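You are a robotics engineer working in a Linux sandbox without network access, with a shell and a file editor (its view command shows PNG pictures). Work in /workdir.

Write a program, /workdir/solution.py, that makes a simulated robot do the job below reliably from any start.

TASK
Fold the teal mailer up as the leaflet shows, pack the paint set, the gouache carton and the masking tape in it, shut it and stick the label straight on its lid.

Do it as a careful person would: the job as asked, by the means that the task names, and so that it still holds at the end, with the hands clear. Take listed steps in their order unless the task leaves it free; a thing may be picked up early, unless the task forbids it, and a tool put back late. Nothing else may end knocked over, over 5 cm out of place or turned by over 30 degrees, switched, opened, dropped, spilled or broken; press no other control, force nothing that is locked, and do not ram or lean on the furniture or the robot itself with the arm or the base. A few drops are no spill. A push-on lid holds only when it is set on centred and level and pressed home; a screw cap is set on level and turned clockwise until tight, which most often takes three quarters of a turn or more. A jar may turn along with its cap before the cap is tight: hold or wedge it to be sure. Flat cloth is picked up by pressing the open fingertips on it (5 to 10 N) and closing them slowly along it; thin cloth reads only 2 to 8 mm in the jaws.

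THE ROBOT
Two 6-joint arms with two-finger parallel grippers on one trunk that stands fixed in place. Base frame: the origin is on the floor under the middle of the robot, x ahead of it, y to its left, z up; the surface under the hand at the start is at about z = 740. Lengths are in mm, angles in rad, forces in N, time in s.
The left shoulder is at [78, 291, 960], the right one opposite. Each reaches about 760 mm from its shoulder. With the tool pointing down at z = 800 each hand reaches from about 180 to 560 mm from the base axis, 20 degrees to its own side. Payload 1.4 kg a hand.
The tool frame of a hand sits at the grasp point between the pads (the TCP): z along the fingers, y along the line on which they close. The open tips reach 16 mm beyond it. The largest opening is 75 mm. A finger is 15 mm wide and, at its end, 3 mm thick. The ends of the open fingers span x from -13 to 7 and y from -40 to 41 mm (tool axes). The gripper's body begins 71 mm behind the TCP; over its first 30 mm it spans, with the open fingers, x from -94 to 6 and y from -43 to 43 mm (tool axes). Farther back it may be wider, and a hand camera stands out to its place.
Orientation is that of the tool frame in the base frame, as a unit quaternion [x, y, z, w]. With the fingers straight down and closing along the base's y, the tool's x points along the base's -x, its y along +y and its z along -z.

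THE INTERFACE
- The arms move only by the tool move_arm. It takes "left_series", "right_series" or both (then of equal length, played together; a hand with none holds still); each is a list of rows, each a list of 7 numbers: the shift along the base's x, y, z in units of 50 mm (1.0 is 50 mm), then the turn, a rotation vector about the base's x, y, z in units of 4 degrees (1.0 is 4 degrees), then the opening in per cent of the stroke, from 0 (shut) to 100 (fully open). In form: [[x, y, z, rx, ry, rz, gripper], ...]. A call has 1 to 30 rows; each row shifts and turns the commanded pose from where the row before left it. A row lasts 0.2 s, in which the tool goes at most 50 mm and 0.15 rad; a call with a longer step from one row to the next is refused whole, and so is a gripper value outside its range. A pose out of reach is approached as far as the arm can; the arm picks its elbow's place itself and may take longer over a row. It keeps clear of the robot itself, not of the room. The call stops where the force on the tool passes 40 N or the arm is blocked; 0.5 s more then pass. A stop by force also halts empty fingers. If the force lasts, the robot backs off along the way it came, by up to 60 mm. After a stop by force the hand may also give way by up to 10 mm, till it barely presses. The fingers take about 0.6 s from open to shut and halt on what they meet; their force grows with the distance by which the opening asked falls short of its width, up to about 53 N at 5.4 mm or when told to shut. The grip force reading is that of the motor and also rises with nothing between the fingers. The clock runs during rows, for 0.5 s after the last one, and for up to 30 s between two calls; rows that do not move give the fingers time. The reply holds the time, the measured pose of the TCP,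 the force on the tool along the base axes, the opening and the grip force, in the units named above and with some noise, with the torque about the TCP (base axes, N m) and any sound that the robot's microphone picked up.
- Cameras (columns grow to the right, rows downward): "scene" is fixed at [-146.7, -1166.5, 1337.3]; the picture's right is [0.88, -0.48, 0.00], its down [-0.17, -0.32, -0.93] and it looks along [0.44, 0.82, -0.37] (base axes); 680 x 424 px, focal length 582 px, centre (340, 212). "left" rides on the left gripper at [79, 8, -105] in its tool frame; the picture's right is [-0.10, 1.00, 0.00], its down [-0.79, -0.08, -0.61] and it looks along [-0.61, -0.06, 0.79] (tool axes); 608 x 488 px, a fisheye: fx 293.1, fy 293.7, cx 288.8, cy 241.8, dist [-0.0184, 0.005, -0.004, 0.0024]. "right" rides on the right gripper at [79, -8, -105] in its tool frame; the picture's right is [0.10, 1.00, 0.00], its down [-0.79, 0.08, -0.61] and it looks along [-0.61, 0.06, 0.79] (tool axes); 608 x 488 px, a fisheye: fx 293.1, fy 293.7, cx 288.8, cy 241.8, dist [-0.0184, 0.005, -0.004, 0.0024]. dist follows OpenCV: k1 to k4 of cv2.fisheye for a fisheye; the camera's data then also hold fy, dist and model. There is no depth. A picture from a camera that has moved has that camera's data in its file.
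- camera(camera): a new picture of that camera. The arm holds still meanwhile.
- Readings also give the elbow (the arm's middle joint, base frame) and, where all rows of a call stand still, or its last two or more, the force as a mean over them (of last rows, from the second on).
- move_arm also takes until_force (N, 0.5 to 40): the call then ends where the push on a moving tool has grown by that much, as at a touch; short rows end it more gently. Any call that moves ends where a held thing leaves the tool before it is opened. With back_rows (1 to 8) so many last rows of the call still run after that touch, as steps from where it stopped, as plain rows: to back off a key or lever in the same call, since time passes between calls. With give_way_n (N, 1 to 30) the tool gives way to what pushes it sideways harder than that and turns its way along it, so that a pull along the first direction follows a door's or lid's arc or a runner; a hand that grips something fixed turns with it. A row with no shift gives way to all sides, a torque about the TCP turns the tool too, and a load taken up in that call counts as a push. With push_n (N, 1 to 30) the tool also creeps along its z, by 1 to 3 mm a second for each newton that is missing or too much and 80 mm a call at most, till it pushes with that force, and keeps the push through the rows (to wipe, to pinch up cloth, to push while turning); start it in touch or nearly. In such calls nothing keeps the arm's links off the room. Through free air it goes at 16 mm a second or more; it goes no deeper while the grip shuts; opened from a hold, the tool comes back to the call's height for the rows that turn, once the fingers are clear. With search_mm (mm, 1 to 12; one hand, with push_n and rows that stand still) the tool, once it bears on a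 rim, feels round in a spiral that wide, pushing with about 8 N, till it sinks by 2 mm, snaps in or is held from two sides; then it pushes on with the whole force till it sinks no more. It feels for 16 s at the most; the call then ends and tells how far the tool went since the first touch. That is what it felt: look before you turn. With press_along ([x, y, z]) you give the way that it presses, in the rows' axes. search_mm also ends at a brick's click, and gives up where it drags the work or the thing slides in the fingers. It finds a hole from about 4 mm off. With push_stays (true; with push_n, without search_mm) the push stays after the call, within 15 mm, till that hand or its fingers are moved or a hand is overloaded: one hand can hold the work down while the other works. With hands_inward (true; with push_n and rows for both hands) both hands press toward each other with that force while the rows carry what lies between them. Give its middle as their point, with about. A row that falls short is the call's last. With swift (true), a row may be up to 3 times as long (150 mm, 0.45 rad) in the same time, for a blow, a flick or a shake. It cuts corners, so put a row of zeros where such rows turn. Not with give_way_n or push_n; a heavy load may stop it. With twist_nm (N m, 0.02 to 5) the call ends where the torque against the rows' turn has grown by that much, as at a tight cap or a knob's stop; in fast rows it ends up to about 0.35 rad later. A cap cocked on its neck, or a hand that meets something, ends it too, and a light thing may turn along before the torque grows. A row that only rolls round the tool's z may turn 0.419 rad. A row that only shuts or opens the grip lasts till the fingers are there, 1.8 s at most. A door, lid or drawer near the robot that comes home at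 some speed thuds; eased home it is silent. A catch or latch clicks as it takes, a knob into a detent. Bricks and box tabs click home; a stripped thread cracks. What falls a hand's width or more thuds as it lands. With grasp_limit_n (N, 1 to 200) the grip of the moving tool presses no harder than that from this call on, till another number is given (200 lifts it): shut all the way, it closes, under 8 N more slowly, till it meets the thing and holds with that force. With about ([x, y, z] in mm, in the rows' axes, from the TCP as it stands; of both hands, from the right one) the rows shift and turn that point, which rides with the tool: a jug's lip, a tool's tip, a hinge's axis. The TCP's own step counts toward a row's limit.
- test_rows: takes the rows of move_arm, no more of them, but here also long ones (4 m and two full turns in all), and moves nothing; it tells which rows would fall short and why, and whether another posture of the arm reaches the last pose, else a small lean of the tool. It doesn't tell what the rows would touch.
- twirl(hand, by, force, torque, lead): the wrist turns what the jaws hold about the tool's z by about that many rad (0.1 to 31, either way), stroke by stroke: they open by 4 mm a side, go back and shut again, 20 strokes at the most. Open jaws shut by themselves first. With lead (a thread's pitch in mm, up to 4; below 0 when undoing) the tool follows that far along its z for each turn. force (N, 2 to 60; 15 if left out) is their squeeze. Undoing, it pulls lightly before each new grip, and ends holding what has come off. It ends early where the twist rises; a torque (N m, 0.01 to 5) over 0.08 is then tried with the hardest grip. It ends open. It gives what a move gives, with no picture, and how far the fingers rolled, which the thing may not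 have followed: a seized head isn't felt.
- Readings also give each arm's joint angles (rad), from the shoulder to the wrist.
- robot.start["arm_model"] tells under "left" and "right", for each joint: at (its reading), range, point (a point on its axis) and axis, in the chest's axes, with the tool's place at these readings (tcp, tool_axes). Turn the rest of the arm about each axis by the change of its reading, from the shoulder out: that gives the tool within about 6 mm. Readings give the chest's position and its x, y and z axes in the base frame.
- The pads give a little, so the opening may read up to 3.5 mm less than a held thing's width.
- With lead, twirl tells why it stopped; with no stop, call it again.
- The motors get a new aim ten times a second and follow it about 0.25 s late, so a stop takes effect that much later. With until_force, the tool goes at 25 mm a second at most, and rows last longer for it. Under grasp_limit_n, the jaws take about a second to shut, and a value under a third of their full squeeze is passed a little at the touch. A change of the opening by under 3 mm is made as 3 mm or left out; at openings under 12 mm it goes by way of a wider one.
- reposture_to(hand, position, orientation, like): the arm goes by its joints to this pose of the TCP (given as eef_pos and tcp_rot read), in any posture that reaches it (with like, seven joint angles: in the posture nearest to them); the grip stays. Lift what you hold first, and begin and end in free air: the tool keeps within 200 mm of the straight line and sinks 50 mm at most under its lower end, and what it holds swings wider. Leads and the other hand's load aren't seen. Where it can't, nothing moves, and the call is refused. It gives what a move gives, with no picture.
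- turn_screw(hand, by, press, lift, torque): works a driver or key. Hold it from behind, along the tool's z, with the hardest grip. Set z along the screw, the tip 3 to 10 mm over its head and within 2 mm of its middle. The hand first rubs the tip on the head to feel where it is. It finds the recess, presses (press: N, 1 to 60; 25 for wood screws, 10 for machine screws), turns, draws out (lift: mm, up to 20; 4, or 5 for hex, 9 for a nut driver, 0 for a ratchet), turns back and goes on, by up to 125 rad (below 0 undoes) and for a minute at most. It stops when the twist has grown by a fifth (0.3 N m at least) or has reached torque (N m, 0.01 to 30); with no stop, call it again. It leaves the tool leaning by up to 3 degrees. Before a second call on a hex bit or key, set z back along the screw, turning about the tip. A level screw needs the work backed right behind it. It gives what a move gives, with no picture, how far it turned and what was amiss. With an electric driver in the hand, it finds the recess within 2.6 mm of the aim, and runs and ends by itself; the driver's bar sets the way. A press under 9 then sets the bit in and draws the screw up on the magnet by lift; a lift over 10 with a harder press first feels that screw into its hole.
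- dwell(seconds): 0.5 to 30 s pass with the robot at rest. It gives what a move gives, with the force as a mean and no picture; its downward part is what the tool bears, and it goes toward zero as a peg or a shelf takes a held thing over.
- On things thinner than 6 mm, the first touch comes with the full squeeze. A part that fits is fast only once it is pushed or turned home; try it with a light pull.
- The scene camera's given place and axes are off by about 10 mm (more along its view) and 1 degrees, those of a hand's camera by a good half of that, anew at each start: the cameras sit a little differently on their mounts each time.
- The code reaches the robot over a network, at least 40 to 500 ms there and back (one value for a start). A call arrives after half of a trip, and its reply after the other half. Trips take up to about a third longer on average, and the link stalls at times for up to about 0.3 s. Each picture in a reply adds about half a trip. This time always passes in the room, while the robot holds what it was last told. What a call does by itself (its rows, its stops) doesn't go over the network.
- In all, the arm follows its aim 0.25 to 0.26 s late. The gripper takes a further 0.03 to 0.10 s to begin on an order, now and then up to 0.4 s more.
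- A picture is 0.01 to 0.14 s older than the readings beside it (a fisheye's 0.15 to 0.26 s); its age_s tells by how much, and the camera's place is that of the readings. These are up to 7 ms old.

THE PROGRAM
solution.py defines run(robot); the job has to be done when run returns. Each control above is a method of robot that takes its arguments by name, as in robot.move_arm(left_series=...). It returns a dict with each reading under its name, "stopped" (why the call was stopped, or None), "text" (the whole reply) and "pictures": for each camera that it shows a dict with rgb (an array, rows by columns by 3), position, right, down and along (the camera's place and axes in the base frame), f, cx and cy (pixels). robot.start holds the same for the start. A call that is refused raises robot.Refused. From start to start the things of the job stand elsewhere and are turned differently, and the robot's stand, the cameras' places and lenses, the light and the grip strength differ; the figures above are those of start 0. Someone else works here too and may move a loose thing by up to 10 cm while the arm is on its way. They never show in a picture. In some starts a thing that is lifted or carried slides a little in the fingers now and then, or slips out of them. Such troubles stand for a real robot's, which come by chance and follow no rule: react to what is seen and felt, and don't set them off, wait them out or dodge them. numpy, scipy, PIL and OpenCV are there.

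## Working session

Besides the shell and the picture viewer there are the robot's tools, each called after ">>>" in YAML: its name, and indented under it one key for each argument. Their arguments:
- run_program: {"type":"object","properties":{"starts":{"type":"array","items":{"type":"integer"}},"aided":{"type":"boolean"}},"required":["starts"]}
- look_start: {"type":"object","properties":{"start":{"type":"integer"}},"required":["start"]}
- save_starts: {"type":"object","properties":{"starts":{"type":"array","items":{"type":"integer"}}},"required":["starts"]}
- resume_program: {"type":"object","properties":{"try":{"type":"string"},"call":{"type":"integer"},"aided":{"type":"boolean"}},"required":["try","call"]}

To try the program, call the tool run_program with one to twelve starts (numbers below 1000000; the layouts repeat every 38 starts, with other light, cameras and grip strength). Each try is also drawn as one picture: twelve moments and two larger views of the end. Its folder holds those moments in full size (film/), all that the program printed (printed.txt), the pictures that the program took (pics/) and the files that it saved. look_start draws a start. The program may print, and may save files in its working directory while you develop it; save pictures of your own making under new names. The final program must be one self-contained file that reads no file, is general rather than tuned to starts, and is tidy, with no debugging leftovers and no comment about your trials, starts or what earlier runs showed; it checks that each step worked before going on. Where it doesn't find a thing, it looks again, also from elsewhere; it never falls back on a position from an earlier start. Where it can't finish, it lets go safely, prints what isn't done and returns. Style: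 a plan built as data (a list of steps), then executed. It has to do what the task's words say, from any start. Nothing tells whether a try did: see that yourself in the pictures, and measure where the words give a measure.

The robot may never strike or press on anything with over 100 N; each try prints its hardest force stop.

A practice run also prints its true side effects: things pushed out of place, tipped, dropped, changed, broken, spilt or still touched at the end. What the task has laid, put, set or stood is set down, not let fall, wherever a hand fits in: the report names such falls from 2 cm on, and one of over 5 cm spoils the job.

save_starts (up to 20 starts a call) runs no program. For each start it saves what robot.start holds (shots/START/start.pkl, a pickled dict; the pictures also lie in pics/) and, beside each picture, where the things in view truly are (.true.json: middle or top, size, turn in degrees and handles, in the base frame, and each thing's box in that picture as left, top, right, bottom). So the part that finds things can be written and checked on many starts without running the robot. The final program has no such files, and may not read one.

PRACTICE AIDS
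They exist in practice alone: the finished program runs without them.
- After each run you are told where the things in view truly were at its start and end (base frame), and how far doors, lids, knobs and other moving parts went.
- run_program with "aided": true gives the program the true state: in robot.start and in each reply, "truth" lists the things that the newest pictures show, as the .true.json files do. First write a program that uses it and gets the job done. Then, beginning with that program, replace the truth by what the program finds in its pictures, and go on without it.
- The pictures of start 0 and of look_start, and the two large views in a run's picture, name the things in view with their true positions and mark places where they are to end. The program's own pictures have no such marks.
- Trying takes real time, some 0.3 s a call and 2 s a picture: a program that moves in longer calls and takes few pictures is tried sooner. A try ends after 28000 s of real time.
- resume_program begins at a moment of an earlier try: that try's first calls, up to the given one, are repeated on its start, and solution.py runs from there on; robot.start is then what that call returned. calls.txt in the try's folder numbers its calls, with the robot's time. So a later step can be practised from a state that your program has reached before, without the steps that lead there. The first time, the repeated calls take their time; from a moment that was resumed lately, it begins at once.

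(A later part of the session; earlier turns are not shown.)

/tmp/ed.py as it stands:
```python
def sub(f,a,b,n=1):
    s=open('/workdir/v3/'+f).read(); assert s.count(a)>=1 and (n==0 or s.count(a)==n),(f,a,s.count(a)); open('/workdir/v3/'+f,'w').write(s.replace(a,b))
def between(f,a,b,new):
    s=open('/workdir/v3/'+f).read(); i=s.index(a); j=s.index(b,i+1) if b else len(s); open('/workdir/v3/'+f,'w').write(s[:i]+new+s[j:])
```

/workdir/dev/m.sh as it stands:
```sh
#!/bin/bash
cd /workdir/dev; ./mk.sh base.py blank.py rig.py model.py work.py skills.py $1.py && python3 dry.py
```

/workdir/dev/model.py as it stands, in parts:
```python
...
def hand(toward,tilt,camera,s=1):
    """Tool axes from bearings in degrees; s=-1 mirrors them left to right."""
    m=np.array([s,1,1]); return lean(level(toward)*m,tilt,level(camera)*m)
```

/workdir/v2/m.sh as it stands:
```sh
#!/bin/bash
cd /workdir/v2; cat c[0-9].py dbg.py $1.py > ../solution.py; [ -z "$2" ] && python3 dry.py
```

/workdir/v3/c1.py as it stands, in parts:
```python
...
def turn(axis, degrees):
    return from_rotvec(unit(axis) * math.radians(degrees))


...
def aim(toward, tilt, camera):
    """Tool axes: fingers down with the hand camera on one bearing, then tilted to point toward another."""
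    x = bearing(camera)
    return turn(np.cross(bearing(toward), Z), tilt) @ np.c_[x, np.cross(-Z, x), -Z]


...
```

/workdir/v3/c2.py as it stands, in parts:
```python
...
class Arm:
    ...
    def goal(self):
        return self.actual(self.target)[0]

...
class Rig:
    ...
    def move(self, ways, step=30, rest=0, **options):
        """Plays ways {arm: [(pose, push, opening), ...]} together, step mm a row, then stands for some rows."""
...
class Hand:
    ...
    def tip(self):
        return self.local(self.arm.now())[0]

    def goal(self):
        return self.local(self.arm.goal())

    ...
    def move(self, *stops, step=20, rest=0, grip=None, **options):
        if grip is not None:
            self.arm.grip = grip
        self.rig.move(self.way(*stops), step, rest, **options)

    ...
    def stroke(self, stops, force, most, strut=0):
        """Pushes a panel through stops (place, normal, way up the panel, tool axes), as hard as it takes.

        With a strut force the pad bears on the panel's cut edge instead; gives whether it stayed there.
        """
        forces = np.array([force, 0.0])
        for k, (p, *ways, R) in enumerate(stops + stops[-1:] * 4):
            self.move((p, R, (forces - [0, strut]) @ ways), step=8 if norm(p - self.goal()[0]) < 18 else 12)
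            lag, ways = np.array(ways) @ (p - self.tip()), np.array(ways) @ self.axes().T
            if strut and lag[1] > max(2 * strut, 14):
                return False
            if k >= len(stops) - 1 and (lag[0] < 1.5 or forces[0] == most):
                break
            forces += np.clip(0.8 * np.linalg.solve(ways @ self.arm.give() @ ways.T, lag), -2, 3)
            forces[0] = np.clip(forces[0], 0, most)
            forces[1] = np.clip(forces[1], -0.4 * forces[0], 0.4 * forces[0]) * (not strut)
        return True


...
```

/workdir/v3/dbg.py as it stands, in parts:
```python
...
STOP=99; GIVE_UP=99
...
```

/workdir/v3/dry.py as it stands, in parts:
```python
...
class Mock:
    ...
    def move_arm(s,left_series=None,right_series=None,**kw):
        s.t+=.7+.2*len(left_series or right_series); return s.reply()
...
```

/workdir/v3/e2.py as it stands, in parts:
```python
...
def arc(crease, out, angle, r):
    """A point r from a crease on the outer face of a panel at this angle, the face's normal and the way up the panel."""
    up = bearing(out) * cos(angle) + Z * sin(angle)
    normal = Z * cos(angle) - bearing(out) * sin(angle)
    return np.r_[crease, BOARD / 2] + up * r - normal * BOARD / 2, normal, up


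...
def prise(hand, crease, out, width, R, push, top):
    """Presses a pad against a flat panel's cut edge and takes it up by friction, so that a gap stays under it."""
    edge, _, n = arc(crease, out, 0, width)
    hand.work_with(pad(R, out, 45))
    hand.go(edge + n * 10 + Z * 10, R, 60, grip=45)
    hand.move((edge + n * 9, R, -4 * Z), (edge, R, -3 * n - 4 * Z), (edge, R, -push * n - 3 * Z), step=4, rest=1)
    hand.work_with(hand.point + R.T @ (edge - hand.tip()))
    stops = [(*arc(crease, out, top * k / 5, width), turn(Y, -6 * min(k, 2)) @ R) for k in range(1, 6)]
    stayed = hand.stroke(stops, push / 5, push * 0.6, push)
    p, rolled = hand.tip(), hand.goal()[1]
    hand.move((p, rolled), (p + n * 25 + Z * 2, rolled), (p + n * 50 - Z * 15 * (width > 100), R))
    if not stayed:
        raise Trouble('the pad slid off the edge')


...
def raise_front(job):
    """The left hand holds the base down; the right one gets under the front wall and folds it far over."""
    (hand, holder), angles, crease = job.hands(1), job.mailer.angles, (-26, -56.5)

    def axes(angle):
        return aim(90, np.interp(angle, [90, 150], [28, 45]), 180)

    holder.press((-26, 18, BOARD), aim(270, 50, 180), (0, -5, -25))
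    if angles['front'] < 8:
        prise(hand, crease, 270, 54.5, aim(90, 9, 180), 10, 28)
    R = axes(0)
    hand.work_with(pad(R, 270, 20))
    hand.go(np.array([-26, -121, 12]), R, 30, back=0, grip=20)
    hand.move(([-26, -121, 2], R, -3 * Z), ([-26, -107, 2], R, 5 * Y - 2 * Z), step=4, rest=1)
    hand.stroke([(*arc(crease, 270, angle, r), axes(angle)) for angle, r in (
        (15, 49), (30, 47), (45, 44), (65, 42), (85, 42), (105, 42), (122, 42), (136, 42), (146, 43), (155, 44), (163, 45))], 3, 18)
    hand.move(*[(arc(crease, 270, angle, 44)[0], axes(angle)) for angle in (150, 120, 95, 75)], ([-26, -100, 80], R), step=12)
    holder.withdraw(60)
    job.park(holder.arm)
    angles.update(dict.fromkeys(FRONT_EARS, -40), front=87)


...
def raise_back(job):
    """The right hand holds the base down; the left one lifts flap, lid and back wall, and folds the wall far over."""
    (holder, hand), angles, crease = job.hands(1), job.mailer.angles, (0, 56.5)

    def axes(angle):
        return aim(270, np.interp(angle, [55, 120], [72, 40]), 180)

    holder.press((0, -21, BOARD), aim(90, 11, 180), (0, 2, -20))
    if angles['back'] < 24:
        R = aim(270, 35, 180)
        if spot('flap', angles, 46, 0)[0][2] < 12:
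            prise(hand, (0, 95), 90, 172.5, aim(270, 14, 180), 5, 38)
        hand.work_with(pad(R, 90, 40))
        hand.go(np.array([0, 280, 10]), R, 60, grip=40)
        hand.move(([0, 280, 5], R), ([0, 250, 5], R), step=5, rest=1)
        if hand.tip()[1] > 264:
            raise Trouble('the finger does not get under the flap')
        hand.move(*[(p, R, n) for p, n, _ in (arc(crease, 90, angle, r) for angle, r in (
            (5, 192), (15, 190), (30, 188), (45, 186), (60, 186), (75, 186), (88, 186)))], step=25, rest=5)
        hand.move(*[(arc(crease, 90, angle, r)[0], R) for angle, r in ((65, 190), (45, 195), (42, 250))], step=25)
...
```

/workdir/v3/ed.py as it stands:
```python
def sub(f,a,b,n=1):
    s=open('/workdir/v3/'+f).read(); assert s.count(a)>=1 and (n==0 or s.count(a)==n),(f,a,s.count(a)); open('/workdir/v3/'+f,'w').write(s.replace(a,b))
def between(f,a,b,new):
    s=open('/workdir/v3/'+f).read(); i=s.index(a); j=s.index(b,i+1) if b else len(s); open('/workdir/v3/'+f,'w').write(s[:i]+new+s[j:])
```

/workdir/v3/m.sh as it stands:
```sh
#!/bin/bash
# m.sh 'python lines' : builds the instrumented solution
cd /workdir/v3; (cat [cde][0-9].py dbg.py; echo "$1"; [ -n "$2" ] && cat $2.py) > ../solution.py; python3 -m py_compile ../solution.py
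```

>>> resume_program:
  try: "145_start25"
  call: 123
  aided: true

```text
start 25: the program ran to its end; ended at 582 s after 104 calls; force stops 1, the hardest at 45 N; side effects: none; picture: runs/147_start25/film.png
truly, at the start (base frame, mm): teal mailer middle [396.0, -217.0, 741.0], turned -11.0 degrees; paint set middle [268.0, 50.0, 750.0], turned -64.0 degrees; teal mailer inside top [397.0, -213.0, 743.0], turned -11.0 degrees; gouache carton middle [402.0, 289.0, 751.0], turned 156.0 degrees; masking tape middle [500.0, 178.0, 749.0], turned -20.0 degrees; label middle [446.0, -528.0, 815.0], turned -53.0 degrees; teal mailer front wall middle [380.0, -300.0, 741.0], turned to 0.0 degrees (shut 90.0, open 0.0); teal mailer left front ear middle [267.0, -276.0, 741.0], turned to -0.0 degrees (shut 90.0, open 0.0); teal mailer left lid wing middle [328.0, -33.0, 741.0], turned to 0.0 degrees (shut 90.0, open 0.0); teal mailer left outer wall middle [277.0, -194.0, 741.0], turned to -0.0 degrees (shut 90.0, open 0.0); teal mailer left wall top middle [247.0, -188.0, 741.0], turned to -0.0 degrees (shut 90.0, open 0.0); teal mailer back wall middle [412.0, -135.0, 741.0], turned to -0.0 degrees (shut 90.0, open 0.0); teal mailer left inner wall middle [217.0, -182.0, 741.0], turned to -0.0 degrees (shut 90.0, open 0.0); teal mailer left back ear middle [300.0, -114.0, 741.0], turned to 0.0 degrees (shut 90.0, open 0.0); teal mailer right front ear middle [493.0, -321.0, 741.0], turned to -0.0 degrees (shut 90.0, open 0.0); teal mailer tuck flap middle [444.0, 23.0, 741.0], turned to -0.0 degrees (shut 90.0, open 0.0)
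truly, at the end (base frame, mm): teal mailer middle [387.0, 27.0, 742.0], turned 2.0 degrees; paint set middle [503.0, 342.0, 750.0], turned -26.0 degrees; teal mailer inside top [387.0, 31.0, 743.0], turned 2.0 degrees; gouache carton middle [383.0, 363.0, 751.0], turned 159.0 degrees; masking tape middle [298.0, 324.0, 749.0], turned 25.0 degrees; label middle [446.0, -528.0, 815.0], turned -53.0 degrees; teal mailer front wall middle [389.0, -36.0, 768.0], turned to 75.6 degrees (shut 90.0, open 0.0); teal mailer left outer wall middle [266.0, 24.0, 742.0], turned to 0.1 degrees (shut 90.0, open 0.0); teal mailer left front ear middle [274.0, -40.0, 767.0], turned to -1.3 degrees (shut 90.0, open 0.0); teal mailer back wall middle [385.0, 111.0, 742.0], turned to 0.0 degrees (shut 90.0, open 0.0); teal mailer right front ear middle [504.0, -34.0, 767.0], turned to -1.3 degrees (shut 90.0, open 0.0); teal mailer left wall top middle [236.0, 23.0, 742.0], turned to 0.0 degrees (shut 90.0, open 0.0); teal mailer left back ear middle [271.0, 107.0, 742.0], turned to 0.2 degrees (shut 90.0, open 0.0); teal mailer right outer wall middle [508.0, 30.0, 742.0], turned to 0.1 degrees (shut 90.0, open 0.0); teal mailer left inner wall middle [205.0, 22.0, 742.0], turned to 0.0 degrees (shut 90.0, open 0.0); teal mailer right wall top middle [539.0, 31.0, 742.0], turned to 0.1 degrees (shut 90.0, open 0.0)
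truly, parts that move: teal mailer front wall turns from 90 (shut) to 0 (open) degrees: 0 at the start, 0 to 130.5 on the way, 75.6 at the end; teal mailer left front ear turns from 90 (shut) to 0 (open) degrees: -0 at the start, -1.4 to -0 on the way, -1.3 at the end; teal mailer left lid wing turns from 90 (shut) to 0 (open) degrees: 0 at the start, 0 to 0.1 on the way, 0.1 at the end; teal mailer left outer wall turns from 90 (shut) to 0 (open) degrees: -0 at the start, -0 to 0.3 on the way, 0.1 at the end; teal mailer left wall top turns from 90 (shut) to 0 (open) degrees: -0 at the start, -0 to -0 on the way, 0 at the end; teal mailer back wall turns from 90 (shut) to 0 (open) degrees: -0 at the start, -0 to -0 on the way, 0 at the end; teal mailer left inner wall turns from 90 (shut) to 0 (open) degrees: -0 at the start, -0 to -0 on the way, 0 at the end; teal mailer left back ear turns from 90 (shut) to 0 (open) degrees: 0 at the start, 0 to 0.2 on the way, 0.2 at the end
resume 145_start25 4.0 0.0
7 0 1.5 0 from 0.0 z2.6 8:-0.6 12:-0.5 SLIP stays 0.1
7 1 1.5 0 from 0.1 z2.9 10:-0.8 11:-1.0 SLIP stays 0.0
7 0 1.5 -8 from 0.0 z4.3 7:-0.5 11:-1.0 SLIP stays 0.1
10 0 8 0 from 0.1 z2.7 6:-0.7 10:-1.1 13:-1.3 16:-0.4 stays 0.4
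10 0 1.5 0 from 0.4 z2.6 7:-0.7 12:-1.0 14:-0.9 16:-1.4 stays 1.6
10 1 1.5 0 from 0.7 z2.1 12:-1.4 13:-1.5 16:-1.4 19:-1.4 stays 3.7
10 0 1.5 -8 from 3.2 z3.5 10:-3.1 15:-3.3 18:-3.7 22:-2.7 stays 5.8
14 0 8 0 from 4.6 z2.2 14:-4.2 18:-5.0 22:-4.6 24:-4.9 stays 8.3
14 0 1.5 0 from 5.3 z1.7 15:-4.8 18:-4.8 21:-4.6 24:-5.1 stays 8.5
14 1 1.5 0 from 5.5 z2.3 18:-5.4 22:-6.1 28:-6.0 33:-6.1 stays 12.6
18 0 8 0 from 6.7 z2.6 21:-6.6 25:-6.5 SLIP stays 41.9
18 0 1.5 0 from 41.6 z20.6 SLIP stays 68.0
TROUBLE a move was cut short: stopped in row 9 (right hand): the force on the tool passed its limit at 45 N (the readings are from after the stop) (hand on the other arm); the commanded pose is now the measured one
END 227 t582 fr=76 FEl=-1 FEr=-1 @=(387,27,742,2,0) paint=127,311,-28,z10,t0 gouac=8,336,-23,z11,t0 maski=-79,300,23,z9,t0 label=40,-557,-55,z75,t0
```

```bash
cd /workdir/v3; python3 - <<'E'
from ed import *
sub('e2.py','''    stops = [(*arc(crease, out, top * k / 5, width), turn(Y, -6 * min(k, 2)) @ R) for k in range(1, 6)]
    stayed = hand.stroke(stops, push / 5, push * 0.6, push)
    p, rolled = hand.tip(), hand.goal()[1]
    hand.move((p, rolled), (p + n * 25 + Z * 2, rolled), (p + n * 50 - Z * 15 * (width > 100), R))
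''','''    stayed = hand.stroke([(*arc(crease, out, top * k / 5, width), R) for k in range(1, 6)], 110 / width, push / 2, push)
    p = hand.tip()
    hand.move((p, R), (p + n * 25 + Z * 2, R), (p + n * 50 - Z * 15 * (width > 100), R))
''')
sub('e2.py','aim(90, 9, 180), 10, 28)','aim(90, 9, 180), 12, 27)')
sub('e2.py','aim(270, 14, 180), 5, 38)','aim(270, 14, 180), 8.5, 34)')
sub('e2.py','aim(90, 11, 180), (0, 2, -20))','aim(90, 11, 180), (0, 3, -20))')
sub('c2.py','step=8 if norm(p - self.goal()[0]) < 18 else 12)','step=(8 if norm(p - self.goal()[0]) < 18 else 12) - 6 * (strut > 0))')
E
awk '/^19[0-9] /{p=1} /STEP6/{p=0} p' /workdir/runs/145_start7/trace.txt | sed 's/ w[0-9]*//; s/ | */ /' | tr -s ' ' | cut -c1-260 | tail -n +12 | tr '\n' ';' | cut -c1-2000; echo; echo; awk '/STEP9/{p=1} /^335 /{p=0} p' /workdir/runs/145_start7/trace.txt | sed 's/ | */ /' | tr -s ' ' | cut -c1-200 | tr '\n' ';'
```

```text
200 L -0,266,24 e-0,0,1 f-0,-5,0 ba=3 li=4;201 L -1,263,45 e-1,1,-0 f-0,-5,-1 ba=6 li=7 fl=2;202 L -1,257,66 e-1,2,-1 f-0,-5,-1 ba=9 li=10 fl=3;203 L -2,249,86 e-2,5,-2 f-0,-5,-2 ba=12 li=14 fl=5;204 L -2,235,107 e-2,4,1 f-0,-5,-2 li=23;205 L -2,234,109 e-2,2,3 f-0,-5,-2 ba=11 li=25;206 L -2,282,95 e-1,-1,1 ba=0 li=5 fl=1;207 L -2,296,35 e-2,-1,0 ;208 L -3,279,10 e-3,-1,0 ;209 L -0,255,5 e-0,5,0 fl=0;210 L -0,64,188 e-0,-0,0 f-0,-1,0 ba=69 li=23 fl=3;211 L -1,243,165 e-1,-0,-2 ba=30 li=9 fl=1;212 L -1,290,70 e-1,-0,-0 ;213 L -1,92,30 e-1,2,-3 !Wr,li ba=37;214 L -1,81,40 e-1,-1,-2 f-0,-3,2 ba=54;215 L -2,71,45 e-2,1,-1 f-0,-2,1 ba=68;216 L -1,59,47 e-1,1,-2 f-0,-3,1 ba=83;217 L 3,47,48 e3,1,1 f-0,-3,0 ba=99 li=7;218 L 1,46,41 e1,8,-4 f-0,-4,-1 ba=102 li=2;219 L 2,39,38 e2,9,-3 f-0,-5,-2 ba=112 li=-11;220 L 3,36,36 e3,11,-1 f-0,-7,-4 ba=117 li=-18;221 L 2,28,31 e0,0,0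 ba=129 li=-32 GAP34/6 STOP out of reachleft hand out of reach, approached as far as the arm can: row 2 (row 2: the arm would meet the other arm; short by 3.0 mm and 0.0 rad);222 L 2,28,31 e0,-0,0 ;223 L 2,28,31 e0,-0,0 ;224 L -11,38,65 e-12,-24,-9 ba=105 li=-14 fl=-1;225 L -134,318,204 e-10,-27,-1 ba=66 li=-11;227 R -4,-20,5 e-3,-0,-0 ;228 R -4,-20,6 e-3,-0,0 ;229 R -2,-30,61 e-0,0,2 ;230 R -106,-314,207 e-1,1,2 ;231 R -22,-184,203 e-1,1,2 ; # SEE -2,2,1 fl=3/-1;


 # STEP9 raise and roll the right wall Ol=1 BEl=95 ba=49 FEl=92 fr=86 li=-15 BEr=89 fl=-1 FEr=92 Or=1 @=(401,54,741,-91,0); # SEE 0,-0,0 fl=3/-1; # ACT 9 roll_wall 1; # SEE -1,1,0 fl=4/-1;286 L -94,30,80 e-0,0,-1 w46 ;287 L -95,42,32 e-1,-0,-1 w46 ;288 L -91,45,33 e-1,2,0 w12 !BEl BEl=93;289 L -86,28,20 e4,2,3 f0,0,-14 w3 !BEl BEl=90 ba=87 li=-14 @=(400,56,742,-92,0); # SEE 1,-1,1 t1.8;291 L -90,27,15 e0,-1,-1 f0,0,-3 w3 !BEl,li,Wl ba=90 @=(400,56,741,-92,0);292 L -90,27,15 e-0,-1,-1 f0,0,-3 w14 ba=66;293 L -92,22,9 e-2,-3,3 f0,0,-4 w14 Ol=0; # SEE 0,-1,1 fl=3/-1 t2.0;295 L -92,25,16 e-2,0,-2 w14 ;296 L -90,26,18 e-0,1,-0 w14 ;297 L -90,27,19 e0,2,0 w2 !BEl BEl=89 @=(400,56,742,-92,0);298 L -84,25,12 e6,-0,2 f0,0,-22 w2 !BEl,FEl BEl=90 ba=81 FEl=91 @=(400,56,741,-92,0); # SEE 0,-0,0;300 L -89,25,13 e2,1,4 f0,0,-5 w2 !BEl,FEl Ol=4 ba=80 @=(400,56,749,-92,4);301 R 235,-14,32 e0,-1,2 w0 ;302 R 221,-2,24 e-1,3,8 w0 ;303 R 202,-3,10 e6,2,0 w0 Or=0;304 L -84,23,11 e6,-1,2 f1,-0,-22 w2 !BEl,FEl R 199,-3,14 e3,2,2 f-0,0,1 w0 Ol=1 ba=81 Or=8 Tr=4 Ir=4 @=(401,57,742,-92,0);305 R 82,-6,95 e1,-1,1 f-2,0,-1 w0 Ol=0 BEr=91 Or=91 Tr=13 Ir=10 @=(400,57,742,-92,0);306 R 76,-5,79 e-12,-0,12 f-2,0,-1 w46 BEr=92 FEr=96 Tr=36 Ir=14 @=(400,57,741,-92,0);307 R 70,-3,77 e-10,2,23 f-2,0,-2 w53 BEr=108 FEr=132 Or=93 Tr=42 Ir=13;308 R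 69,-4,72 e-5,1,23 f-3,0,-3 w48 BEr=118 FEr=146 Or=94 Tr=52;309 R 68,-3,67 e-6,2,28 f-3,0,-4 w42 Tr=64 Ir=12;310 R 68,-3,65 e-8,2,34 f-3,0,-4 w39 Tr=73;311 R 71,-2,63 e-8,3,42 f-3,0,-4 w33 Tr=76 Ir=14;312 R 72,-0,64 e-11,5,51 f-2,0,-3 w31 Tr=73 Ir=20;313 R 73,-0,64 e-17,5,47 w30 FEr=142 Or=93 Tr=74 Ir=19;314 R 78,0,64 e-12,5,47 w20 BEr=116 FEr=144 Or=94 Tr=67 Ir=31 @=(401,57,741,-92,0);315 R 79,2,63 e0,0,0 w20 BEr=97 FEr=106 Or=91 Tr=71 Ir=22 @=(405,57,743,-92,1) rBODY4 STOP stopped in row 18 (right hand): the force on the tool passed its lim;316 L -91,26,12 e-2,-1,-1 w2 !BEl,FEl FEr=100 Tr=69 Ir=23 @=(404,57,742,-91,0);317 L -90,26,11 e-2,-1,-1 w27 FEr=98 @=(404,57,741,-91,0);318 L -89,-4,57 e-1,1,-1 w27 fr=85 FEr=96;319 L -269,-138,205 e-1,2,0 w27 ba=80 FEr=94 @=(404,58,741,-91,0);321 R 81,5,62 e1,1,-0 w11 BEr=98 FEr=100 Ir=22 @=(404,59,741,-91,0);322 R 79,6,63 e-1,2,1 w36 ba=77 BEr=101 FEr=98 Tr=68 Ir=21 @=(406,73,741,-92,0);323 R 88,-35,90 e7,-9,-19 w36 ba=65 BEr=89 FEr=92 Or=64 Tr=43 Ir=16 @=(395,85,741,-98,0);324 R 395,-122,187 e5,-10,-18 w36 Tr=40;326 R 185,-24,202 e-1,2,0 w0 Or=54; # SEE 3,1,1 ba=69/65 Or=79/54 Tr=0/40 Ir=0/16 t2.0; # ACT 9 roll_wall 1;328 L -179,-50,202 e1,1,0 w0 ; # SEE 1,-2,-0 fl=4/-1 Or=79/54 Tr=0/40 Ir=0/16;330 L -94,20,75 e-0,0,-1 w46 ;331 L -94,36,30 e0,1,1 w46 ;332 L -91,37,28 e-1,3,0 w14 ;333 L -87,28,16 e3,2,-0 f0,0,-14 w2 !li,BEl,Wl ba=92 li=-17;334 R 190,-27,201 e-1,1,0 w0 ; # SEE 2,-4,0 li=-12/-17 Or=79/54 Tr=0/40 Ir=0/16 t1.7;336 L -91,29,16 e-0,1,-1 f0,0,-3 w2 !BEl,Wl,li BEl=89 li=-16;337 L -91,28,15 e0,1,-2 f0,0,-3 w14 ba=66 li=-14;338 L -92,23,10 e-2,-2,4 f0,0,-4 w14 !BEl ; # SEE 3,-4,0 Or=79/54 Tr=0/40 Ir=0/16 t1.8;340 L -92,25,19 e-2,-0,-1 w14 !BEl @=(395,85,742,-98,0);341 L -92,25,19 e-2,-0,-2 w14 !BEl ;342 L -92,25,20 e-2,0,-1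 w14 ;343 L -91,27,22 e-1,2,0 w2 !BEl BEl=90 @=(395,85,742,-99,0);344 L -86,23,9 e4,-2,-1 f0,0,-22 w2 !FEl,BEl ba=84 lBODY1; # SEE 3,-3,1 Or=79/54 Tr=0/40 Ir=0/16 t2.0;346 R 120,-29,86 e-1,-1,0 w75 Or=53 @=(395,85,741,-99,0);347 R 97,-4,49 e-1,1,1 w75 ;348 R 63,-6,64 e-0,-1,2 f-3,-0,0 w75 BEr=92 Or=91 @=(395,85,742,-99,0);349 R 86,-5,54 e5,0,0 f-3,-0,-2 w62 BEr=89 Or=60 Tr=57 Ir=37 @=(395,85,741,-99,0);350 R 81,-5,52 e7,0,4 f-3,-0,-3 w59 !Ir,Tr Or=67 Tr=21 Ir=77;351 R 75,-4,49 e1,1,10 f-3,-0,-4 w56 !Ir,Tr Or=75 Tr=2 Ir=98;352 R 69,-4,46 e-7,1,15 f-3,-0,-4 w56 !Ir,Tr Or=82 Tr=-2 Ir=103;353 R 67,-3,45 e-12,2,23 f-3,-0,-4 w55 !Ir,Tr Or=85 Tr=-3 Ir=105;354 R 67,-2,44 e-16,3,31 f-2,-0,-3 w55 !Ir,Tr Or=86 Ir=106;355 R 81,-1,41 e-9,4,24 w55 !Ir,Tr BEr=88 Or=72 Tr=12;356 R 80,-1,41 e-10,4,24 w55 !Ir,Tr ;357 R 87,-9,26 e0,0,0 w55 !Ir,Tr,Or BEr=86 FEr=90 Ir=107 rBODY-7 STOP out of reachright hand out of reach, approached as far as the arm can: row 24 (row 24: the arm would meet the robot's body; short ;358 R 86,-8,26 e0,0,0 w55 !Ir,Tr,Or STOP out of reachright hand out of reach, approached as far as the arm can: row 1 (row 1: the arm would meet the robot's body; short by 3.0 mm and 0.017 rad);359 R 106,-4,10 e0,0,0 w75 !Tr,Ir,Or FEl=90 Or=34 Tr=22 Ir=73 @=(402,83,744,-98,2) STOP stopped in row 2 (right hand): the force on the tool passed its limiright hand out of reach, approached as far a;360 R 109,-40,46 e6,-10,-13 w75 Or=42 Tr=20 Ir=63 @=(400,84,743,-98,1);361 R 435,-65,191 e9,-10,-14 w75 ba=83 fr=83 @=(400,83,743,-98,1);363 L -92,26,13 e-2,1,1 w2 !BEl,FEl ;364 L -90,25,12 e-0,-0,0 w27 ba=66 @=(399,83,741,-98,0);365 L -91,-8,56 e-1,0,0 w27 ;366 L -227,-155,205 e-1,1,0 w27 ;368 R 191,-27,201 e-1,1,-1 w0 ; # SEE 0,-5,-0 Or=60/42 Tr=0/20 Ir=0/63 t4.0; # ACT 9 roll_wall 1;370 L -179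,-53,201 e0,1,-0 w0 ; # SEE 0,-2,-0 fl=4/-1 Or=60/42 Tr=0/20 Ir=0/63;372 L -94,20,76 e0,-0,-0 w46 ;373 L -94,35,28 e-0,0,0 w46 ;374 L -90,38,29 e-0,3,1 w15 ;375 L -87,27,15 e3,2,-2 f0,0,-14 w2 !BEl,Wl,li BEl=89 ba=92 li=-15 @=(400,84,741,-98,0); # SEE 0,-6,-0 li=-12/-15 Or=60/42 Tr=0/20 Ir=0/63 t4.1;377 L -89,28,13 e-0,-0,-3 f0,0,-3 w2 !li,BEl,Wl @=(400,84,741,-99,0);378 L -90,23,12 e-1,-5,-5 f0,0,-3 w14 ba=66 li=-14 @=(400,84,741,-98,0);379 L -91,23,9 e-1,-2,3 f0,0,-4 w14 @=(399,84,741,-98,0); # SEE 1,-5,-0 li=-11/-14 Or=60/42 Tr=0/20 Ir=0/63 t4.0;381 L -91,25,19 e-1,0,-1 w14 ;382 L -91,26,20 e-1,1,-1 w14 ;383 L -90,26,21 e-0,1,-0 w2 !BEl @=(400,84,742,-99,0);384 L -85,25,10 e5,-0,1 f0,0,-22 w2 !FEl,BEl BEl=90 ba=82 lBODY0; # SEE 1,-6,1 Or=60/42 Tr=0/20 Ir=0/63 t4.4;386 L -88,24,13 e1,-0,4 f0,0,-3 w2 !BEl,FEl ;387 L -89,24,13 e0,-0,4 f0,0,-3 w14 ba=66 @=(400,84,741,-99,0);388 L -90,26,10 e0,1,1 f0,0,-4 w14 ; # SEE 1,-6,0 li=-11/-14 Or=60/42 Tr=0/20 Ir=0/63 t3.9;390 L -90,26,20 e-0,1,-1 w14 ;391 L -90,27,23 e0,2,2 w2 !BEl BEl=89 @=(400,83,742,-99,0);392 L -84,25,10 e6,-0,1 f0,0,-22 w2 !BEl,FEl ba=83 FEl=89 lBODY2; # SEE 0,-6,0 Or=60/42 Tr=0/20 Ir=0/63 t3.1;394 L -88,25,13 e3,0,3 f0,0,-3 w2 !BEl,FEl ;395 L -89,24,13 e1,-1,4 f0,0,-3 w14 ba=66 @=(400,83,741,-99,0);396 L -90,26,9 e-0,1,-0 f0,0,-4 w14 ; # SEE 1,-6,0 Or=60/42 Tr=0/20 Ir=0/63 t1.1;398 L -91,24,19 e-1,-1,-2 w14 ;399 L -91,26,21 e-1,1,-1 w14 ;400 L -90,25,21 e0,0,-1 w2 !BEl @=(399,83,742,-99,0);401 L -84,23,10 e6,-2,1 f0,0,-22 w2 !BEl,FEl ba=82 @=(399,83,742,-100,0) lBODY3; # SEE 1,-5,1 Or=60/42 Tr=0/20 Ir=0/63 t2.8;403 L -90,24,13 e1,-1,4 f0,0,-3 w2 !BEl,FEl BEl=90;404 L -89,24,14 e2,-1,5 f0,0,-3 w14 !FEl,BEl ba=66 @=(399,83,741,-100,0);405 L -90,25,9 e-0,-0,-0 f0,0,-4 w14 ; # SEE 1,-4,1 Or=60/42 Tr=0/20 Ir=0/63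 t3.7;407 L -89,25,21 e1,0,0 w14 !BEl ;408 L -90,27,22 e0,2,1 w2 !BEl BEl=89 @=(399,82,742,-100,0);409 L -84,24,10 e6,-1,1 f0,0,-22 w2 !BEl,FEl BEl=90 ba=83 lBODY4; # SEE 1,-4,0 Or=60/42 Tr=0/20 Ir=0/63 t4.6;411 R 120,-28,86 e-1,0,1 w75 Or=43;412 R 98,-5,48 e0,-0,0 w75 !Ir,Tr BEr=88;413 R 65,-6,63 e2,-1,1 f-3,-0,0 w75 BEr=91 FEr=92 Or=91 @=(399,82,741,-100,0);414 R 77,-9,53 e-4,-4,-1 f-3,-0,-2 w52 BEr=89 Or=87 Tr=24 Ir=69 @=(399,82,742,-100,0);415 R 74,-9,45 e0,-4,-3 f-3,-0,-3 w47 BEr=92 Or=91 Tr=30 Ir=78;416 R 74,-9,36 e0,-4,-4 f-3,-0,-4 w43 Tr=38 Ir=87;417 R 75,-9,29 e-0,-4,-2 f-3,-0,-4 w38 !Or,Tr BEr=91 Tr=43 Ir=95 @=(399,82,741,-100,0);418 R 79,-8,20 e0,-3,-2 f-3,-0,-4 w31 !Or,Tr BEr=90 Or=90 Tr=48 Ir=105 @=(399,82,742,-100,0);419 R 80,-7,13 e-3,-2,0 f-2,-0,-3 w30 !Or,Tr,FEr BEr=89 FEr=89 Or=89 Tr=49 Ir=107;420 R 82,-5,18 e-8,0,1 w30 !Or,Tr Tr=47 Ir=109;421 R 91,-5,17 e1,-0,0 w8 !Ir,Tr,Or BEr=90 FEr=90 Or=90 Tr=58 Ir=121;422 R 95,-12,7 e0,0,0 w9 !FEr,Tr,Or Tr=61 Ir=119 @=(399,82,741,-100,0) rBODY-5 STOP out of reachright hand out of reach, approached as far as the arm can: row 24 (row 24: the arm would meet the robot';423 R 95,-12,7 e0,0,0 w9 !FEr,Tr,Or STOP out of reachright hand out of reach, approached as far as the arm can: row 1 (row 1: the arm would meet the robot's body; short by 5.0 mm and 0.017 rad);424 R 93,-8,7 e0,0,0 w30 !Ir BEl=89 Tr=53 Ir=115 @=(404,80,743,-100,2) STOP stopped in row 2 (right hand): the force on the tool passed its limiright hand out of reach, approached as far as the arm ca;425 R 87,-39,51 e-5,-5,-5 w33 Ol=1 BEr=88 Or=84 Tr=40 Ir=90 @=(401,77,744,-101,1);426 R 436,-55,197 e8,-8,-8 w33 ba=82 BEr=87;428 L -84,25,13 e0,1,2 w2 !BEl,FEl @=(400,77,743,-101,1);429 L -85,25,13 e-0,1,1 w27 ba=66 @=(400,78,741,-101,0);430 L -87,-10,54 e-1,0,-1 w27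 ;431 L -222,-165,204 e-1,0,-1 w27 Tr=28 Ir=70;433 R 192,-25,201 e-1,1,-1 w0 Or=54; # SEE 1,-3,0 Or=60/54 Tr=0/28 Ir=0/70 t5.6; ## FAILED raise and roll the right wall; ## END 434 t967 Ol=1 BEl=89 ba=66 FEl=89 fr=83 li=-14 BEr=87 fl=-1 FEr=90 Or=54 Tr=28 Ir=70 @=(400,78,741,-101,0) paint=-329,64,-44,z10,t0 gouac=-335,-67,-90,z11,t0 maski=-279,-140,10,z9,t0 label=443;
```

```bash
cd /workdir/v3; for r in 145_start0 145_start13 138_start11; do echo "== $r"; awk '/STEP9/{p=1} /STEP10/{p=0} p' /workdir/runs/$r/trace.txt | sed 's/ | */ /; s/ !.[a-zA-Z,]*//g; s/@=.*//; s/^[0-9]* //; s/ w[0-9]*//g; s/[BF]El=[0-9]* *//g; s/Ol=[-0-9]* *//; s/# SEE [-0-9,]*/S/; s/^\([LR]\) [-0-9,]* /\1 /' | tr -s ' ' | cut -c1-90 | head -34 | tr '\n' ';' | cut -c1-1000; echo; done; grep -h -o "hand out of reach.*" /workdir/runs/*/trace.txt /workdir/runs/*/printed.txt | grep "rows\|, [0-9]" | cut -c1-260 | sort | uniq | head -4
```

```text
== 145_start0
 # STEP9 raise and roll the rightall FEr=92 fr=86 BEr=89 ba=58 li=-20 fl=-1 ; S fl=3/-1; # ACT 9 roll_wall 1; S fl=4/-1;L e1,0,-1 ;L e0,2,0 ;L e0,1,-0 ;L e2,-1,-2 f0,0,-14 ba=92 ; S t1.9;L e-1,-2,-5 f0,0,-3 ;L e-1,-3,-6 f0,0,-3 ba=77 ;L e-4,-2,4 f0,0,-4 ; S fl=3/-1 t1.1;L e-2,-1,-3 ;L e-2,1,-0 ;L e-1,1,0 ;L e1,0,4 f0,0,-22 ba=90; S t1.1;L e-0,0,2 f0,0,-5 ;R e2,0,1 ;R e2,1,1 ;R e3,-2,-1 ;L e-0,-1,2 f1,0,-22 R 198,-5,12 e2,0,1 f-0,0,1 Tr=5 Ir=4 Or=9 ;R e4,-1,-2 f-2,0,-1 Tr=10 Ir=8 Or=90 BEr=90 ;R e-8,2,10 f-2,-0,-1 Tr=35 Ir=13 ;R e-7,2,7 f-3,0,-2 Tr=62 Ir=12;R e-4,1,4 f-3,-0,-3 Tr=82 Ir=11;R e-4,1,4 f-3,-0,-4 Tr=99 Ir=14;R e-5,1,3 f-3,-0,-4 FEr=91 Ir=34;R e-5,1,5 f-3,-0,-4 Ir=49;R e-8,-0,3 f-2,-0,-3 FEr=90 Tr=98 Ir=59 Or=89;R e-8,2,2 Ir=61 ;R e-2,1,4 Tr=70 Ir=110 Or=90;R e-7,-1,7 f0,0,-24 Tr=80 Ir=100 ;

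== 145_start13
 # STEP9 raise and roll the rightall FEr=92 fr=86 BEr=92 ba=58 Wr=1 li=-21 fl=-1 ; S fl=3/-1; # ACT 9 roll_wall 1; S fl=3/-1;L e1,-1,1 ;L e-1,-2,0 ;L e1,-0,2 ;L e2,-4,-3 f0,0,-14 ba=92 Wl=-1 ; S t1.4;L e-1,-5,-4 f0,0,-3 ;L e-2,-6,-4 f0,0,-3 BEr=91 ba=77 ;L e-3,-3,4 f0,0,-4 ; S fl=2/-1 t1.2;L e-3,-2,-0 ;L e-1,-1,1 ;L e3,-2,3 f0,0,-22 ba=87; S;L e-0,-1,3 f0,0,-5 ;R e1,-1,1 ;R e-0,0,1 ;R e5,2,-1 ;L e3,-2,3 f1,0,-22 R 200,-2,11 e4,3,0 f-0,-0,1 Or=6 Tr=3 Ir=3 ;R e3,1,-1 f-2,-0,-1 Or=90 Tr=13 Ir=10;R e-5,2,7 f-2,-0,-1 Tr=40 Ir=13 BEr=92 ;R e-6,2,5 f-2,-0,-2 Tr=66 Ir=12;R e-2,1,3 f-3,-0,-3 Tr=85 Ir=11;R e-1,1,4 f-3,-0,-4 Tr=98 Ir=16 ;R e-1,3,5 f-3,-0,-4 Tr=99 Ir=33;R e-2,3,5 f-3,-0,-4 FEr=91 Ir=49 ;R e-5,3,3 f-2,-0,-3 Tr=98 Ir=59 BEr=91 ;R e-7,3,2 FEr=90 Ir=60 BEr=90 ;R e-2,3,4 Tr=73 Ir=99;R e-3,2,8 f0,0,-24 Tr=82 ;R e1,3,5 ;

== 138_start11
 # STEP9 raise and roll the rightall FEr=92 fr=87 ba=58 Or=1 li=-20 BEr=94 fl=-1 ; S fl=3/-1; # ACT 9 roll_wall 1; S fl=2/-1;L e1,-2,1 ;L e0,-2,-1 ;L e1,1,1 ;L e4,-2,-4 f0,0,-14 Wl=-1 ba=92 li=-21 ; S li=-18/-21;L e-0,-5,-5 f0,0,-3 ;L e0,-5,-5 f0,0,-3 ba=77 li=-20 ;L e-1,-2,3 f0,0,-4 ; S li=-17/-20;L e-0,0,-1 ;L e-1,0,-1 ;L e-1,0,-1 ;L e4,0,3 f0,0,-22 ba=85 ; S li=-17/-20;L e0,1,2 f0,0,-5 ba=84 ;R e-1,1,-2 ;R e-1,1,-1 Or=0;R e8,2,-5 Or=-1;L e3,-2,1 f1,0,-22 R 202,-0,7 e6,5,-4 f-0,-0,1 ba=85 Or=7 Tr=4 Ir=3 ;R e1,1,-5 f-2,-0,-1 FEr=94 Or=91 Tr=18 Ir=10;R e-11,2,8 f-2,-0,-1 FEr=97 Tr=42 Ir=13 ;R e-8,2,9 f-2,-0,-2 Tr=61;R e-2,2,1 f-3,-0,-3 Tr=87 Ir=11;R e-2,2,1 f-3,-0,-4 FEr=96 fr=86 Tr=92 Ir=28 ;R e0,0,0 FEr=92 Or=90 BEr=92 Ir=39 ;L e4,3,3 f1,0,-22 R 73,-2,34 e-2,3,0 f-3,-0,-4 BEr=93 Tr=93 Ir=40 ;R e-3,3,2 f-3,-0,-4 Tr=92 Ir=42;R e-2,2,2 f-3,-0,-4 BEr=92 Tr=93 Ir=58;R e-5,1,1 f-2,-0,-3 FEr=89 Or=89 BEr=89 Ir=64 ;R e-7,-1,0 Ir=66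;
```

```bash
cd /workdir/v3; cat > w.sh <<'E'
#!/bin/bash
# w.sh RUN : warnings by step
for d in /workdir/runs/$1*; do echo -n "${d##*_start}: "; grep -o "STEP[0-9]*\|GAP[-0-9/]*\|[lr]JOINT[0-9]\|[lr]BODY[-0-9]*\|HALT[0-9]*\| STOP " $d/trace.txt | tr -d ' ' | uniq | tr '\n' ' ' | sed 's/STEP/S/g' | sed -E ':a; s/S[0-9]+ (S[0-9]+ )/\1/; ta' | cut -c1-${W:-400}; echo; done
E
chmod +x w.sh; ./w.sh 145 | grep -v '^$'; for s in 0 13; do awk '/STEP5/{p=1} /STEP6/{p=0} p' /workdir/runs/145_start$s/trace.txt | grep -B1 -A3 "ba=1[23][0-9]" | tail -8 | sed 's/ w[0-9]*//; s/ | */ /' | tr '\n' ';'; echo; done
```

```text
0: S5 GAP34/9 S7 rBODY-1 rBODY5 S16 GAP24/10 GAP24/7 GAP28/8 GAP22/8 S20 GAP18/6 GAP18/3 S22 
1: S4 
10: S2 lBODY4 
13: S2 STOP S5 GAP34/7 GAP34/6 S8 lBODY5 S11 lBODY2 S16 lBODY0 lBODY-4 S22 
22: S3 
25: S0 rBODY-0 S2 STOP S4 
33: S2 
5: S0 rBODY-3 STOP rBODY-1 rBODY-7 rBODY-4 STOP rBODY-1 rBODY-4 
7: S0 rBODY-3 S5 GAP34/6 STOP S7 rBODY-4 rBODY2 S9 rBODY4 STOP lBODY1 rBODY-7 STOP lBODY0 lBODY2 lBODY3 lBODY4 rBODY-5 STOP 
8: S0 rBODY-25 STOP rBODY-15 rBODY-3 rBODY-29 STOP rBODY-13 STOP rBODY-13 rBODY0 
221 L 1,43,36 e1,12,-5 f-0,-6,-4 ba=116 li=-12;222 L 1,37,34 e1,12,-3 f-0,-9,-5 ba=127 li=-25;223 L 2,32,31 e2,11,-2 f-0,-11,-8 BEr=-3 ba=136 li=-37 BEl=-3;224 L 1,32,31 e1,11,-2 f-0,-12,-8 BEr=-4 ba=137 li=-38 BEl=-4 GAP34/9;225 L 1,32,31 e1,11,-2 f-0,-12,-8 BEr=-5 BEl=-5 @=(391,-29,741,-2,0) GAP34/9;226 L 1,32,31 e1,11,-2 f-0,-12,-8 GAP34/9;227 L 1,261,71 e1,1,1 BEr=-1 ba=77 li=-19 BEl=-1;
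222 L 0,40,39 e0,9,-2 f-0,-5,-3 ba=114 li=-11;223 L 0,35,37 e0,9,0 f-0,-7,-5 ba=122 li=-21;224 L 0,28,32 e0,6,-1 f-0,-9,-8 BEr=-1 ba=135 BEl=-1 li=-37;225 L 1,27,32 e1,5,-1 f-0,-11,-9 BEr=-3 ba=136 BEl=-3 li=-39 GAP34/7;226 L 1,27,32 e1,6,-1 f-0,-11,-9 BEr=-4 ba=137 BEl=-4 li=-40 GAP34/6;227 L 1,27,32 e1,6,-1 f-0,-11,-9 @=(397,-31,741,-1,0) GAP34/6;228 L 1,27,32 e1,6,-1 f-0,-11,-9 GAP34/6;229 L -1,259,71 e-1,-1,1 BEr=-1 ba=76 BEl=-1 li=-20;
```

```bash
cd /workdir/v3; cat > x2.py <<'E'
def experiment(robot):
    def go(*rows):
        r=robot.move_arm(right_series=[[*(np.array(d)/50),0,0,0,100] for d in rows]); print(r['right_eef_pos'],r['right_tcp_rot'],r['stopped'],[l for l in r['text'].split('\n') if 'reach' in l])
    go(*[(0,0,-40)]*4,(0,0,0))
    go(*[(-15,0,0)]*9,(0,0,0),(0,0,0))
    go(*[(-3,-10,0)]*4,(0,0,0))
    go(*[(15,0,0)]*9,(0,0,0))
    go(*[(-15,0,0)]*12,*[(15,0,0)]*12,(0,0,0))
E
./m.sh 'GIVE_UP=2' x2
```

```text
(no output)
```

>>> run_program:
  starts: [0]
  aided: true

```text
start 0: the program ran to its end; ended at 11 s after 5 calls; force stops 0; side effects: none; picture: runs/148_start0/film.png
truly, at the start (base frame, mm): teal mailer middle [474.0, -78.0, 741.0], turned -129.0 degrees; paint set middle [401.0, 197.0, 750.0], turned 83.0 degrees; teal mailer inside top [477.0, -80.0, 743.0], turned -129.0 degrees; gouache carton middle [494.0, 246.0, 751.0], turned 84.0 degrees; masking tape middle [643.0, 205.0, 749.0], turned 25.0 degrees; label middle [513.0, -452.0, 815.0], turned -80.0 degrees; teal mailer right front ear middle [338.0, -115.0, 741.0], turned to -0.0 degrees (shut 90.0, open 0.0); teal mailer right wall top middle [379.0, -196.0, 741.0], turned to 0.0 degrees (shut 90.0, open 0.0); teal mailer right inner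 wall middle [360.0, -220.0, 741.0], turned to 0.0 degrees (shut 90.0, open 0.0); teal mailer right outer wall middle [399.0, -172.0, 741.0], turned to -0.0 degrees (shut 90.0, open 0.0); teal mailer front wall middle [409.0, -25.0, 741.0], turned to 0.0 degrees (shut 90.0, open 0.0); teal mailer right back ear middle [467.0, -219.0, 741.0], turned to 0.0 degrees (shut 90.0, open 0.0); teal mailer back wall middle [540.0, -130.0, 741.0], turned to -0.0 degrees (shut 90.0, open 0.0); teal mailer left front ear middle [482.0, 64.0, 741.0], turned to -0.0 degrees (shut 90.0, open 0.0); teal mailer right lid wing middle [541.0, -262.0, 741.0], turned to 0.0 degrees (shut 90.0, open 0.0); teal mailer left outer wall middle [550.0, 17.0, 741.0], turned to -0.0 degrees (shut 90.0, open 0.0)
truly, at the end (base frame, mm): teal mailer middle [474.0, -78.0, 741.0], turned -129.0 degrees; paint set middle [401.0, 197.0, 750.0], turned 83.0 degrees; teal mailer inside top [477.0, -80.0, 743.0], turned -129.0 degrees; gouache carton middle [494.0, 246.0, 751.0], turned 84.0 degrees; masking tape middle [643.0, 205.0, 749.0], turned 25.0 degrees; label middle [513.0, -452.0, 815.0], turned -80.0 degrees; teal mailer right front ear middle [338.0, -115.0, 741.0], turned to -0.0 degrees (shut 90.0, open 0.0); teal mailer right inner wall middle [360.0, -220.0, 741.0], turned to 0.0 degrees (shut 90.0, open 0.0); teal mailer right wall top middle [379.0, -196.0, 741.0], turned to 0.0 degrees (shut 90.0, open 0.0); teal mailer right outer wall middle [399.0, -172.0, 741.0], turned to -0.0 degrees (shut 90.0, open 0.0); teal mailer front wall middle [409.0, -25.0, 741.0], turned to 0.0 degrees (shut 90.0, open 0.0); teal mailer right back ear middle [467.0, -219.0, 741.0], turned to 0.0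 degrees (shut 90.0, open 0.0); teal mailer left front ear middle [482.0, 64.0, 741.0], turned to -0.0 degrees (shut 90.0, open 0.0); teal mailer back wall middle [540.0, -130.0, 741.0], turned to -0.0 degrees (shut 90.0, open 0.0); teal mailer left outer wall middle [550.0, 17.0, 741.0], turned to -0.0 degrees (shut 90.0, open 0.0); teal mailer left wall top middle [569.0, 41.0, 741.0], turned to 0.0 degrees (shut 90.0, open 0.0)
truly, parts that move: teal mailer right front ear turns from 90 (shut) to 0 (open) degrees: -0 at the start, -0 to -0 on the way, -0 at the end; teal mailer right wall top turns from 90 (shut) to 0 (open) degrees: 0 at the start, 0 to 0 on the way, 0 at the end; teal mailer right inner wall turns from 90 (shut) to 0 (open) degrees: 0 at the start, 0 to 0 on the way, 0 at the end; teal mailer right outer wall turns from 90 (shut) to 0 (open) degrees: -0 at the start, -0 to -0 on the way, -0 at the end; teal mailer front wall turns from 90 (shut) to 0 (open) degrees: 0 at the start, 0 to 0 on the way, 0 at the end; teal mailer right back ear turns from 90 (shut) to 0 (open) degrees: 0 at the start, 0 to 0 on the way, 0 at the end; teal mailer back wall turns from 90 (shut) to 0 (open) degrees: -0 at the start, -0 to -0 on the way, -0 at the end; teal mailer left front ear turns from 90 (shut) to 0 (open) degrees: -0 at the start, -0 to -0 on the way, -0 at the end
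[305.3, -135.5, 798.3] [0.002, 1.0, 0.007, 0.005] None []
[170.6, -138.0, 795.4] [0.001, 1.0, 0.003, -0.004] None []
[170.3, -138.0, 795.7] [0.001, 1.0, 0.004, -0.002] None ["right hand out of reach, approached as far as the arm can: row 1 (row 1: the arm would meet the robot's body; short by 9.0 mm and 0.0 rad)"]
[306.5, -136.5, 795.6] [0.001, 1.0, 0.008, 0.007] None []
[170.7, -138.4, 796.1] [0.001, 1.0, 0.004, -0.003] None ["right hand out of reach, approached as far as the arm can: row 10 (row 10: the arm would meet the robot's body; short by 15.0 mm and 0.0 rad)"]
```

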